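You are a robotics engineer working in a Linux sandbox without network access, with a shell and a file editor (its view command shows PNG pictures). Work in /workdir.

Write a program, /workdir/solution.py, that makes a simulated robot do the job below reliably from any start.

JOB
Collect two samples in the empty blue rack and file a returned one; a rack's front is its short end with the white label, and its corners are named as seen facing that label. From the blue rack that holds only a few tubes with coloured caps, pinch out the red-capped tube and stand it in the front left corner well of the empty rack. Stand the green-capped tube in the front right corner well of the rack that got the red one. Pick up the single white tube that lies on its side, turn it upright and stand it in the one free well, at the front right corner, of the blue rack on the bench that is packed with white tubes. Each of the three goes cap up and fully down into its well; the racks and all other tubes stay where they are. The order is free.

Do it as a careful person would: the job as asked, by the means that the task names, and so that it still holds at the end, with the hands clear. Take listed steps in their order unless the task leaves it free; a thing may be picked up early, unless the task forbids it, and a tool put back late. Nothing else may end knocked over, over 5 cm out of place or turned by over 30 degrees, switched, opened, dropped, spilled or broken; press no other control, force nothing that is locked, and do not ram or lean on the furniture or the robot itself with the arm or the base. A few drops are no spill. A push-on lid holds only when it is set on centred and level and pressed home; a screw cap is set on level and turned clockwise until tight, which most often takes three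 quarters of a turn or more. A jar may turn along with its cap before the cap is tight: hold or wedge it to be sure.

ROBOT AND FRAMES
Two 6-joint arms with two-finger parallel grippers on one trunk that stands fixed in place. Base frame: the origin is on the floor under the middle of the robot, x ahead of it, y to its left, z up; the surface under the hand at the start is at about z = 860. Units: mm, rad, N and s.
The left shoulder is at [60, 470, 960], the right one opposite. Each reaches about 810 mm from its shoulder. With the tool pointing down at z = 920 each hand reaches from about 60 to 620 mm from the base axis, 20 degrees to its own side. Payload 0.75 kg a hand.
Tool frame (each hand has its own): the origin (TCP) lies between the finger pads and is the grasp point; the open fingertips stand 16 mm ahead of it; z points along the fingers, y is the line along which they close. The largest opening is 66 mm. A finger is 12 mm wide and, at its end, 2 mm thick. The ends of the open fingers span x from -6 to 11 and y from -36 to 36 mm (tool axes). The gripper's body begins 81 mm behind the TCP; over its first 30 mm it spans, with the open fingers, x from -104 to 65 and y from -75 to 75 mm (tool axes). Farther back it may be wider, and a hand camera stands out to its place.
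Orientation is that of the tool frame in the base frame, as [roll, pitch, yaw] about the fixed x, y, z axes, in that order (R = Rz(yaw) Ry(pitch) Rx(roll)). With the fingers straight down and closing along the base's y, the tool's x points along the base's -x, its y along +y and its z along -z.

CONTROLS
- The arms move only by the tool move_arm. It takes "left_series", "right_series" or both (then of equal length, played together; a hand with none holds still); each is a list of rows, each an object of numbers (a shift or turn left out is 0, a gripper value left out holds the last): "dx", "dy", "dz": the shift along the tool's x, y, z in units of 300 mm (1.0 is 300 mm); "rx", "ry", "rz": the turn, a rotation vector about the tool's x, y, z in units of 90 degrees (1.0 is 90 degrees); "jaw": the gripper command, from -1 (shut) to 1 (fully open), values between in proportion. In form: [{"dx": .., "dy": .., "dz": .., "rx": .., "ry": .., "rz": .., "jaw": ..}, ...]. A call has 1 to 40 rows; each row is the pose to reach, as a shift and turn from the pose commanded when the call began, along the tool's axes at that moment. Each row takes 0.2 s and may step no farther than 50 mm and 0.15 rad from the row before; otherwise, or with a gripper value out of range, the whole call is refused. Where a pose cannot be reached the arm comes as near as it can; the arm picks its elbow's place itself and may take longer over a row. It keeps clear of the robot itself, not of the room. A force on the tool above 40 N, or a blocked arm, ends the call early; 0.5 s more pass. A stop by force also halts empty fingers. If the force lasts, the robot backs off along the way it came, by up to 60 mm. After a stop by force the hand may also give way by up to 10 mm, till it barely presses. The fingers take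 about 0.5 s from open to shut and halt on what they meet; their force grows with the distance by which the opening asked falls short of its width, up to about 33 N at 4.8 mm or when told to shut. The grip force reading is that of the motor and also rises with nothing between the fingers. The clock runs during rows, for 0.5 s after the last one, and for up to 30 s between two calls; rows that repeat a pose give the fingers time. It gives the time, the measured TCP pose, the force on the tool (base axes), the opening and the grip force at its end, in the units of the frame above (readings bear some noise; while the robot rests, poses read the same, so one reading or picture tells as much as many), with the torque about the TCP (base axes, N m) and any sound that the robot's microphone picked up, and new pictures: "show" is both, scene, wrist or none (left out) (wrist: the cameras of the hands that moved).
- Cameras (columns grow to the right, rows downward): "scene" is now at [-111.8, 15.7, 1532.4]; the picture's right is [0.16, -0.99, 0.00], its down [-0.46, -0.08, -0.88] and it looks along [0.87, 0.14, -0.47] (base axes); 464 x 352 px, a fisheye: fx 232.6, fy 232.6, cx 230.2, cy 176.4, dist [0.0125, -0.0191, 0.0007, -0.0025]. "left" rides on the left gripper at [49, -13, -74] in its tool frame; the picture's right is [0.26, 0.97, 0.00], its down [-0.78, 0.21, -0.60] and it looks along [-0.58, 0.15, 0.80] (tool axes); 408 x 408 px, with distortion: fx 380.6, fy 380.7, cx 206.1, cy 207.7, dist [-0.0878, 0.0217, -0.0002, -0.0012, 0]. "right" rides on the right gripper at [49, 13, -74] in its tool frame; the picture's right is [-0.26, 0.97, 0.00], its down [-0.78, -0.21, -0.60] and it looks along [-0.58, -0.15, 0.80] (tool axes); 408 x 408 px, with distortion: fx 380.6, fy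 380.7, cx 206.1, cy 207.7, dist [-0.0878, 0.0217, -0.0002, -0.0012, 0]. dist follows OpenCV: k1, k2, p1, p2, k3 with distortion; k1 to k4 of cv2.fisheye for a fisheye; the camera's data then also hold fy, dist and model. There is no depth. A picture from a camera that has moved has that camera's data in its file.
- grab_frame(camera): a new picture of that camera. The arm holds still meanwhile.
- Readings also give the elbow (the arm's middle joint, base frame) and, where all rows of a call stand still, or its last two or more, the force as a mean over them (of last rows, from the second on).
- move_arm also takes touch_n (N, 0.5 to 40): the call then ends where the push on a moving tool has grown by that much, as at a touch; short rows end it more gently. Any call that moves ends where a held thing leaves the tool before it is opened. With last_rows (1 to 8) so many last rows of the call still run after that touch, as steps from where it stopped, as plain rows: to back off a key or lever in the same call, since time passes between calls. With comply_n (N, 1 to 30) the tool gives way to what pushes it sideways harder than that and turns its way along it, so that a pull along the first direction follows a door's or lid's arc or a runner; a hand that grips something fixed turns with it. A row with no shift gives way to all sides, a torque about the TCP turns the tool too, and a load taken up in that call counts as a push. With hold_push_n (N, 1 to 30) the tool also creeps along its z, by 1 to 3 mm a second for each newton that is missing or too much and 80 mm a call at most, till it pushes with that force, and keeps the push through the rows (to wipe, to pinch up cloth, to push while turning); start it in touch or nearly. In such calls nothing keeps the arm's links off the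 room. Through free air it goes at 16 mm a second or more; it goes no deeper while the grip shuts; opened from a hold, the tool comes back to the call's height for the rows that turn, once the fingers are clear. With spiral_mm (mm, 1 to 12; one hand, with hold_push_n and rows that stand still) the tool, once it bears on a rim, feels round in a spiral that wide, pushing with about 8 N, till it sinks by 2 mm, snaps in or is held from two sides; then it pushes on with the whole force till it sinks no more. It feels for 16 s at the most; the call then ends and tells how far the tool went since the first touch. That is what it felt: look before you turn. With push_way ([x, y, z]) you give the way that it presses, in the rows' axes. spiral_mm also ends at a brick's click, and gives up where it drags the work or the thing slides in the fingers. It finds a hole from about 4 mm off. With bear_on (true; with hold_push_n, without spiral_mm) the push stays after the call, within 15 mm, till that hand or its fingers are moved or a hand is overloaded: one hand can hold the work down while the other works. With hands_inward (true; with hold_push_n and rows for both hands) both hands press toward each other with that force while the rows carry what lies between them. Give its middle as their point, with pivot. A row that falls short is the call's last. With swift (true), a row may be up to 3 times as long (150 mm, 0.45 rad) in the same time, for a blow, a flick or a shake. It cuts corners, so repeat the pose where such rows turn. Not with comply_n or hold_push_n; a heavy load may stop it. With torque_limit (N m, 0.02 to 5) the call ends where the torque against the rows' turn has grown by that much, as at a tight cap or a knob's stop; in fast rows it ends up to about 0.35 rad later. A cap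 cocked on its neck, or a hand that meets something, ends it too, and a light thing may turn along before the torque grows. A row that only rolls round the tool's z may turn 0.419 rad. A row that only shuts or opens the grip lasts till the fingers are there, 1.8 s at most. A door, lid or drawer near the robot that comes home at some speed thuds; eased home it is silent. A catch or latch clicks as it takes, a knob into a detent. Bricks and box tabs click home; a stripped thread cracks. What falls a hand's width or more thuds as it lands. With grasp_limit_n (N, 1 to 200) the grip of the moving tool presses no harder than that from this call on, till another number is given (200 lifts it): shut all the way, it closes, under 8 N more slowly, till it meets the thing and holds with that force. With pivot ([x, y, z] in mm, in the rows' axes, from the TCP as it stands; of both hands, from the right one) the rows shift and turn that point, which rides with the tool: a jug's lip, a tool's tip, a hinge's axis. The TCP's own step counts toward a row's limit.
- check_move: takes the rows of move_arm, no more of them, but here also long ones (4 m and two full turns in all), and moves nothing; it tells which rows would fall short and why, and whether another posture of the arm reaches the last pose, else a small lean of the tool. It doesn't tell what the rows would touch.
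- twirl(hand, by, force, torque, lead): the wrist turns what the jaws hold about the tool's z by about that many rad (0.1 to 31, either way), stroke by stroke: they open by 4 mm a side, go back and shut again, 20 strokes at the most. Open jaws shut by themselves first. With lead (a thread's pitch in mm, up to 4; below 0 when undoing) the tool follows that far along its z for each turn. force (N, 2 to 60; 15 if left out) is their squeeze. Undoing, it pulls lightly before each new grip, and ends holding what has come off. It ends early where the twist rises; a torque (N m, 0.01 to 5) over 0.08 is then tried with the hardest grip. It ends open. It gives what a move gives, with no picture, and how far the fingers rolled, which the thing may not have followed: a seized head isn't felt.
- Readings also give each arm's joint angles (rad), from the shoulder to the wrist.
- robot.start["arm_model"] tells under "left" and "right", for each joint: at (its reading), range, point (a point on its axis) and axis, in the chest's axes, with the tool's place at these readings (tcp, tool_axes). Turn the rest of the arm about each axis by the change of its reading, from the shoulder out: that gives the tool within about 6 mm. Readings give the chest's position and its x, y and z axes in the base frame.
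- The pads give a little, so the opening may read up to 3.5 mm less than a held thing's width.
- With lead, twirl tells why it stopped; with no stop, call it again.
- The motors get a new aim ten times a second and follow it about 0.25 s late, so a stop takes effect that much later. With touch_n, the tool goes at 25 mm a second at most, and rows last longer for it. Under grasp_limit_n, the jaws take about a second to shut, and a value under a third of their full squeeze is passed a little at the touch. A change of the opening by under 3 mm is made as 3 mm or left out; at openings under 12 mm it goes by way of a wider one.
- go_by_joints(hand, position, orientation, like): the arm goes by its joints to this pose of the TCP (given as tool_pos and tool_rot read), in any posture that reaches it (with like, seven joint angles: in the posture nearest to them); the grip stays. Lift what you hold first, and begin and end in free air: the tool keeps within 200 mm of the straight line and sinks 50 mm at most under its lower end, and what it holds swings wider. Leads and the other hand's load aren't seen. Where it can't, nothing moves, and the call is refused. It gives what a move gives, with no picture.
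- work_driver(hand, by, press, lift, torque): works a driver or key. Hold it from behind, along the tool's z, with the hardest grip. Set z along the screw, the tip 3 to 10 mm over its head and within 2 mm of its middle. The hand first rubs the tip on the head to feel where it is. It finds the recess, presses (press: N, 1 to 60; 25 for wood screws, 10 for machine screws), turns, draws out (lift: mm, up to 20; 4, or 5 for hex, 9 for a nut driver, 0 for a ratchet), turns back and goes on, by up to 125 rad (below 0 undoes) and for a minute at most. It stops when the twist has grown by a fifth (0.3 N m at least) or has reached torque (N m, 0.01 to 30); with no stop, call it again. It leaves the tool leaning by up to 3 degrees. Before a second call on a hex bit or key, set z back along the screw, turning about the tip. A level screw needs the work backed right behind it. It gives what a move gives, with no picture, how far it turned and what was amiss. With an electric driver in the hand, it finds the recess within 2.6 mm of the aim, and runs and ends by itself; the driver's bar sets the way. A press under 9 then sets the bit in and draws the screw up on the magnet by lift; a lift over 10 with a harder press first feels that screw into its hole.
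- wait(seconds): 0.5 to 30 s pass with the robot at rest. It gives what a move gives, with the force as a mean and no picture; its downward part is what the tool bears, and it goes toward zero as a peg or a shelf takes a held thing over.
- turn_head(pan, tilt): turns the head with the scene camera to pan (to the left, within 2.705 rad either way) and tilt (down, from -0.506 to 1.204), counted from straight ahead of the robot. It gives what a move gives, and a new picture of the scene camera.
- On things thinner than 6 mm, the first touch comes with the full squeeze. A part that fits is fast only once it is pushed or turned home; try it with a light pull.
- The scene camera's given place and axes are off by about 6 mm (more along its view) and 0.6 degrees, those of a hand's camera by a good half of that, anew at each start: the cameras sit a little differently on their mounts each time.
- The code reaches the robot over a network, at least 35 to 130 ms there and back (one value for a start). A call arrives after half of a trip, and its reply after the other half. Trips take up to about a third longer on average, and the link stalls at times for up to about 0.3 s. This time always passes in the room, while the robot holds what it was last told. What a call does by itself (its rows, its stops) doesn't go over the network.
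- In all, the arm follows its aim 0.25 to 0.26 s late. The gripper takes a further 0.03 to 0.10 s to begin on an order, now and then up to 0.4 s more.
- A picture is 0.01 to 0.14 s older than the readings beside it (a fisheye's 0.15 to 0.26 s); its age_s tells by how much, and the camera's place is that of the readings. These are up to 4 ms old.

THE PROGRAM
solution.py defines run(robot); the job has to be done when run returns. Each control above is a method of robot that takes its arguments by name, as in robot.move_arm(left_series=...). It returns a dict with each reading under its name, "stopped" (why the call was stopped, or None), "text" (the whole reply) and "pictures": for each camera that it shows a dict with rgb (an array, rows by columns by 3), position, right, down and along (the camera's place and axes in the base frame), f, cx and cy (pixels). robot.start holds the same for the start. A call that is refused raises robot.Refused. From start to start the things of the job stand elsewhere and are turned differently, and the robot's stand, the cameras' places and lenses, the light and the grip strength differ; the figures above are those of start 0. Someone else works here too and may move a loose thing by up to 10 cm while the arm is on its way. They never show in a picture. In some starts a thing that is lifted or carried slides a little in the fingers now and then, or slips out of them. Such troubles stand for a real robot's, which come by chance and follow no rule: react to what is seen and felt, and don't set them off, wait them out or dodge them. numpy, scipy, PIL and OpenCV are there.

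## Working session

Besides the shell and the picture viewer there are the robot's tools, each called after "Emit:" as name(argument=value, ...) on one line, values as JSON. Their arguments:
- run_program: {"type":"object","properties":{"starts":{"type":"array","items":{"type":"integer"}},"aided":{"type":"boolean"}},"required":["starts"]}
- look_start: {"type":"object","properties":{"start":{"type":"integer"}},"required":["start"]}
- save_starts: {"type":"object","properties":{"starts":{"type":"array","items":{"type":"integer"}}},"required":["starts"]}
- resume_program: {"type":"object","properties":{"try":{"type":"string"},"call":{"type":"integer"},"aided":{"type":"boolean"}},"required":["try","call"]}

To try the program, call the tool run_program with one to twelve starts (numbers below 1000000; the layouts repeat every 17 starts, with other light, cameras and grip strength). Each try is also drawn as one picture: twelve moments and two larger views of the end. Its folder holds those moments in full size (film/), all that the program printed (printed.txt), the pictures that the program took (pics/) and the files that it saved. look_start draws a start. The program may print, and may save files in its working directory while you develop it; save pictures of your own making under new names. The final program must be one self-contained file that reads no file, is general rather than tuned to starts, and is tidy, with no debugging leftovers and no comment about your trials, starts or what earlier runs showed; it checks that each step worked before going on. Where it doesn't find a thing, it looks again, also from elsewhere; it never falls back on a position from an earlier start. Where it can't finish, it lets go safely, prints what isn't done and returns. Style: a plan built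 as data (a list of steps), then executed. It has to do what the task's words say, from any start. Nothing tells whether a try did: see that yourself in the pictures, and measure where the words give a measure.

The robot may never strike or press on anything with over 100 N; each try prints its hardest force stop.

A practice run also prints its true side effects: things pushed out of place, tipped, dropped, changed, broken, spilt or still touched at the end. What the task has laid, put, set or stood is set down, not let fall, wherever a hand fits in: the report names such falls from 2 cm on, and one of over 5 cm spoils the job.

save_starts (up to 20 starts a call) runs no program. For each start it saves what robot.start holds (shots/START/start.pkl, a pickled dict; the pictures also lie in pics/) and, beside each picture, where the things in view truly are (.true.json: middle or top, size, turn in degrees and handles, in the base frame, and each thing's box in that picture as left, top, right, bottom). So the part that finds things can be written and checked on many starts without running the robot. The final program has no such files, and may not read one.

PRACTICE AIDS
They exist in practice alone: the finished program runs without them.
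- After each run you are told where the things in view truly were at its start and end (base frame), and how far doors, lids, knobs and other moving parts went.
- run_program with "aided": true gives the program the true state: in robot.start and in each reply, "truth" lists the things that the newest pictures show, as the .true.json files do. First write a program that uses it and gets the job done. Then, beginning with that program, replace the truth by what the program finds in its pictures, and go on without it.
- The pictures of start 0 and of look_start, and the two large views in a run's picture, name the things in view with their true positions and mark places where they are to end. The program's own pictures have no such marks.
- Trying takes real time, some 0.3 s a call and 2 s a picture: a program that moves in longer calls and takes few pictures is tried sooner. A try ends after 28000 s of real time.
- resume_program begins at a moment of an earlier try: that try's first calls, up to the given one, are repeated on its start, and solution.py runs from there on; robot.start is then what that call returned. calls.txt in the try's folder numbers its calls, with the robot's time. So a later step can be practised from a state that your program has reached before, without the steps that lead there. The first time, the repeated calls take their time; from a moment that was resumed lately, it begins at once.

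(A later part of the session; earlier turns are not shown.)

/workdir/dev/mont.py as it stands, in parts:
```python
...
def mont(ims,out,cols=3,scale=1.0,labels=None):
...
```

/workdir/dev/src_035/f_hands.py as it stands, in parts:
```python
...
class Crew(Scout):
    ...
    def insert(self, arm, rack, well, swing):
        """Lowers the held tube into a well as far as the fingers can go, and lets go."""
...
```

View /workdir/dev/m.png

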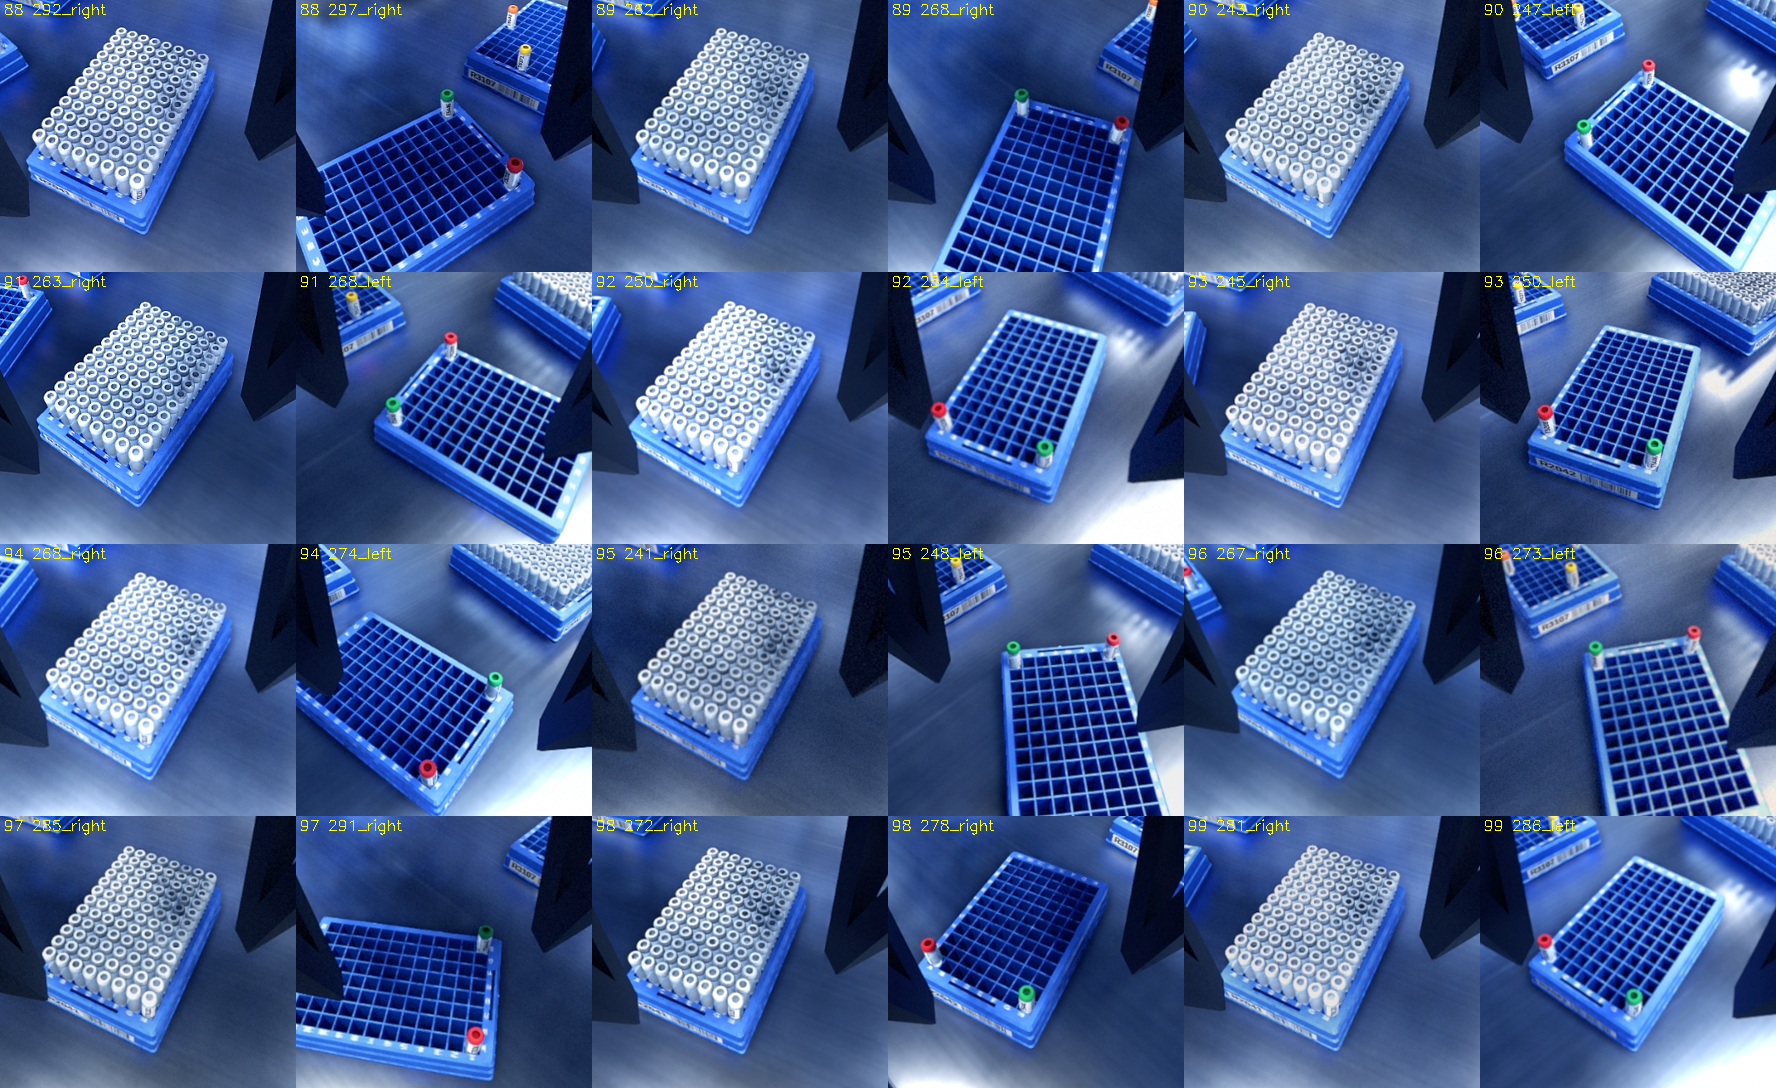

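```bash
cd /workdir; python3 - <<'E'
import sys,glob,cv2,numpy as np
sys.path.insert(0,'/workdir/dev'); from mont import mont
sel=[('035_start78',(180,185)),('035_start83',(177,181)),('036_start88',(212,217)),
('036_start91',(196,198,200,207,218,223)),('036_start98',(95,102,122,140)),('036_start99',(220,233,234,242,247,257,258,266))]
ims=[];lab=[]
for run,ids in sel:
    for i in ids:
        f=glob.glob(f'runs/{run}/pics/{i:03d}_*.png')[0]; a=cv2.imread(f)[::-1,::-1]
        ims.append((255*(a/255.)**0.8).astype(np.uint8)); lab.append(run[-2:]+' '+f.split('/')[-1][:-4])
mont(ims,'dev/m.png',6,0.72,lab)
E
```

```text
(no output)
```

View /workdir/dev/m.png

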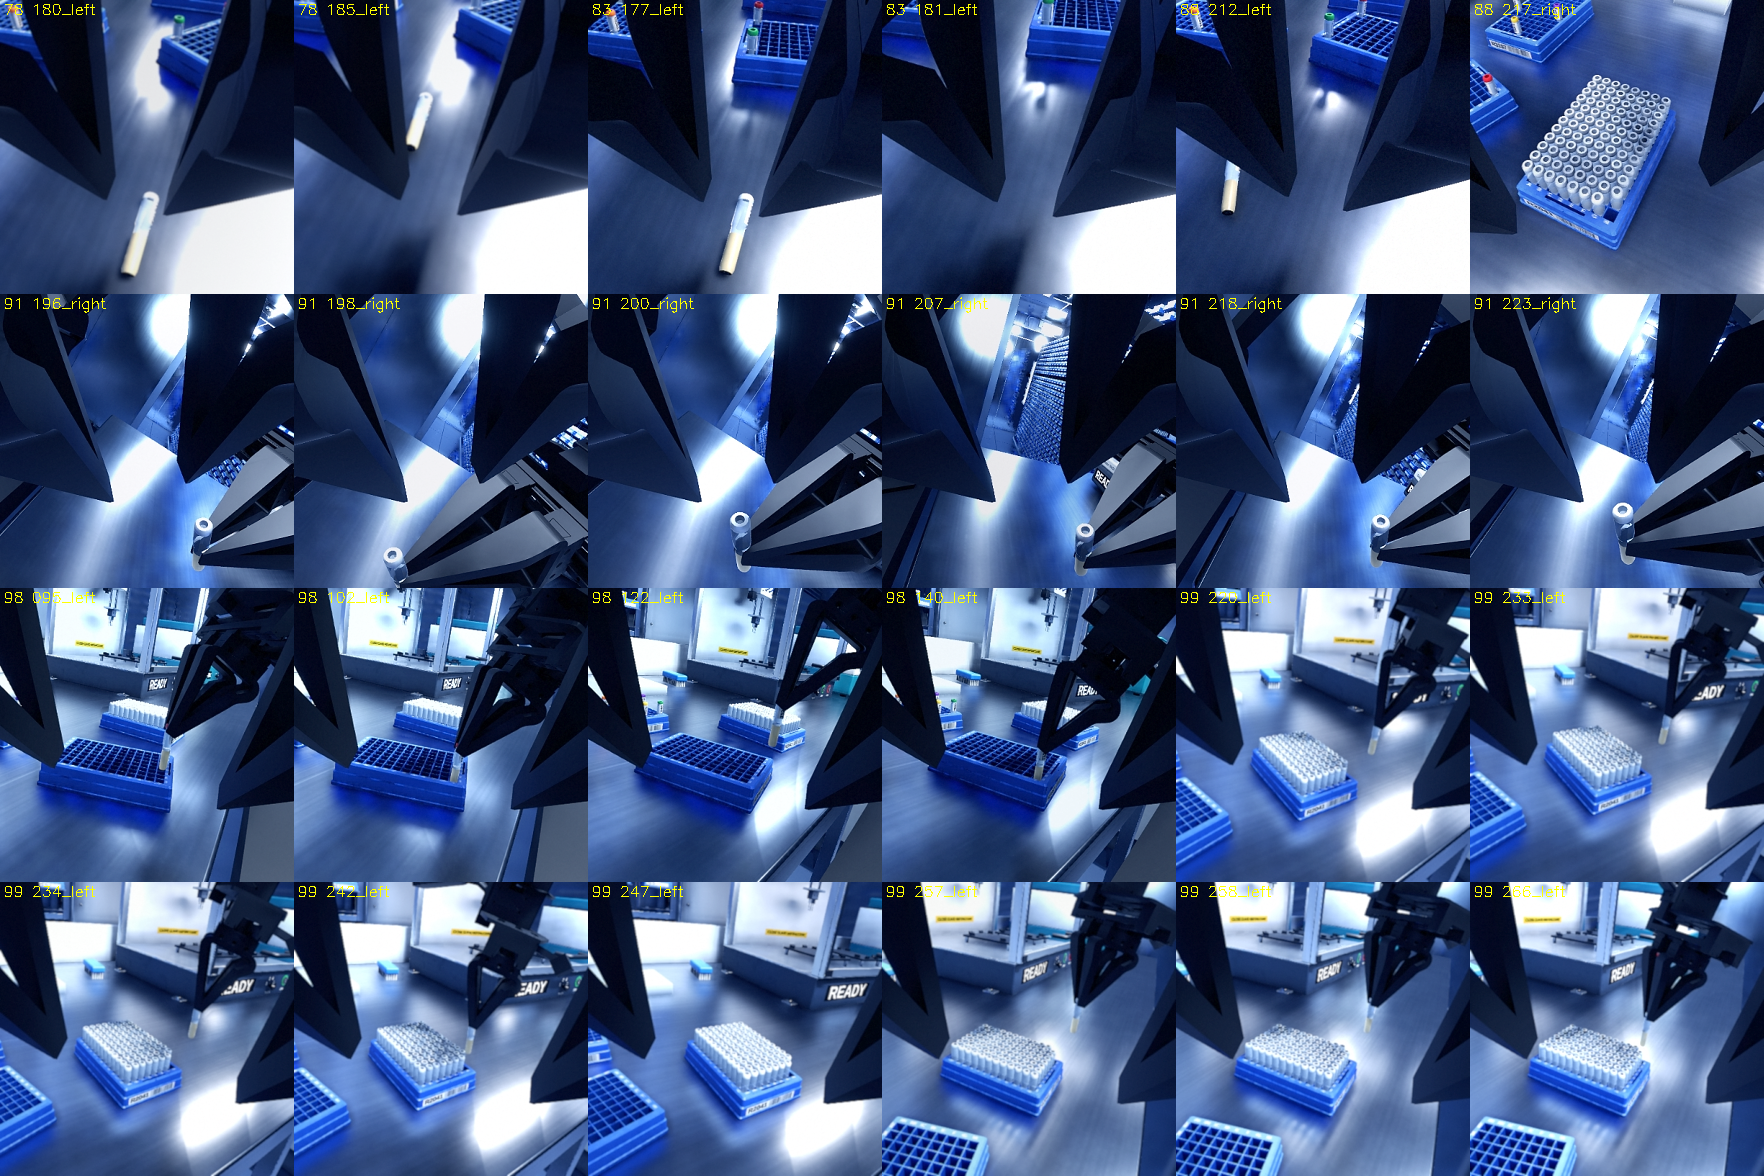

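```bash
cd /workdir; cmp solution.py dev/final_035.py && echo "solution.py is the tested file"; grep -n -E "^(import|from) " solution.py; grep -c -E "open\(|pickle|truth|DEBUG" solution.py; cat runs/03[56]_start*/printed.txt | sort | uniq -c
```

```text
solution.py is the tested file
6:from contextlib import suppress
7:from dataclasses import dataclass, field, replace
8:from itertools import islice, product
10:import cv2
11:import numpy as np
12:from scipy.ndimage import map_coordinates
13:from scipy.optimize import least_squares, minimize
14:from scipy.spatial import cKDTree
15:from scipy.spatial.transform import Rotation
0
     24 All three tubes stand in their wells.
      2 The green tube: the tube landed on the well's rim.
      1 The red tube: the rack is not seen around the tube.
      2 The red tube: the tube landed on the well's rim.
      3 The white tube: the lying tube is not where it was.
      1 The white tube: the rack has been moved.
      1 The white tube: the rack is not where it was.
      5 The white tube: the tube landed on the well's rim.
      2 The white tube: the tube was not seen clearly in the other hand.
```

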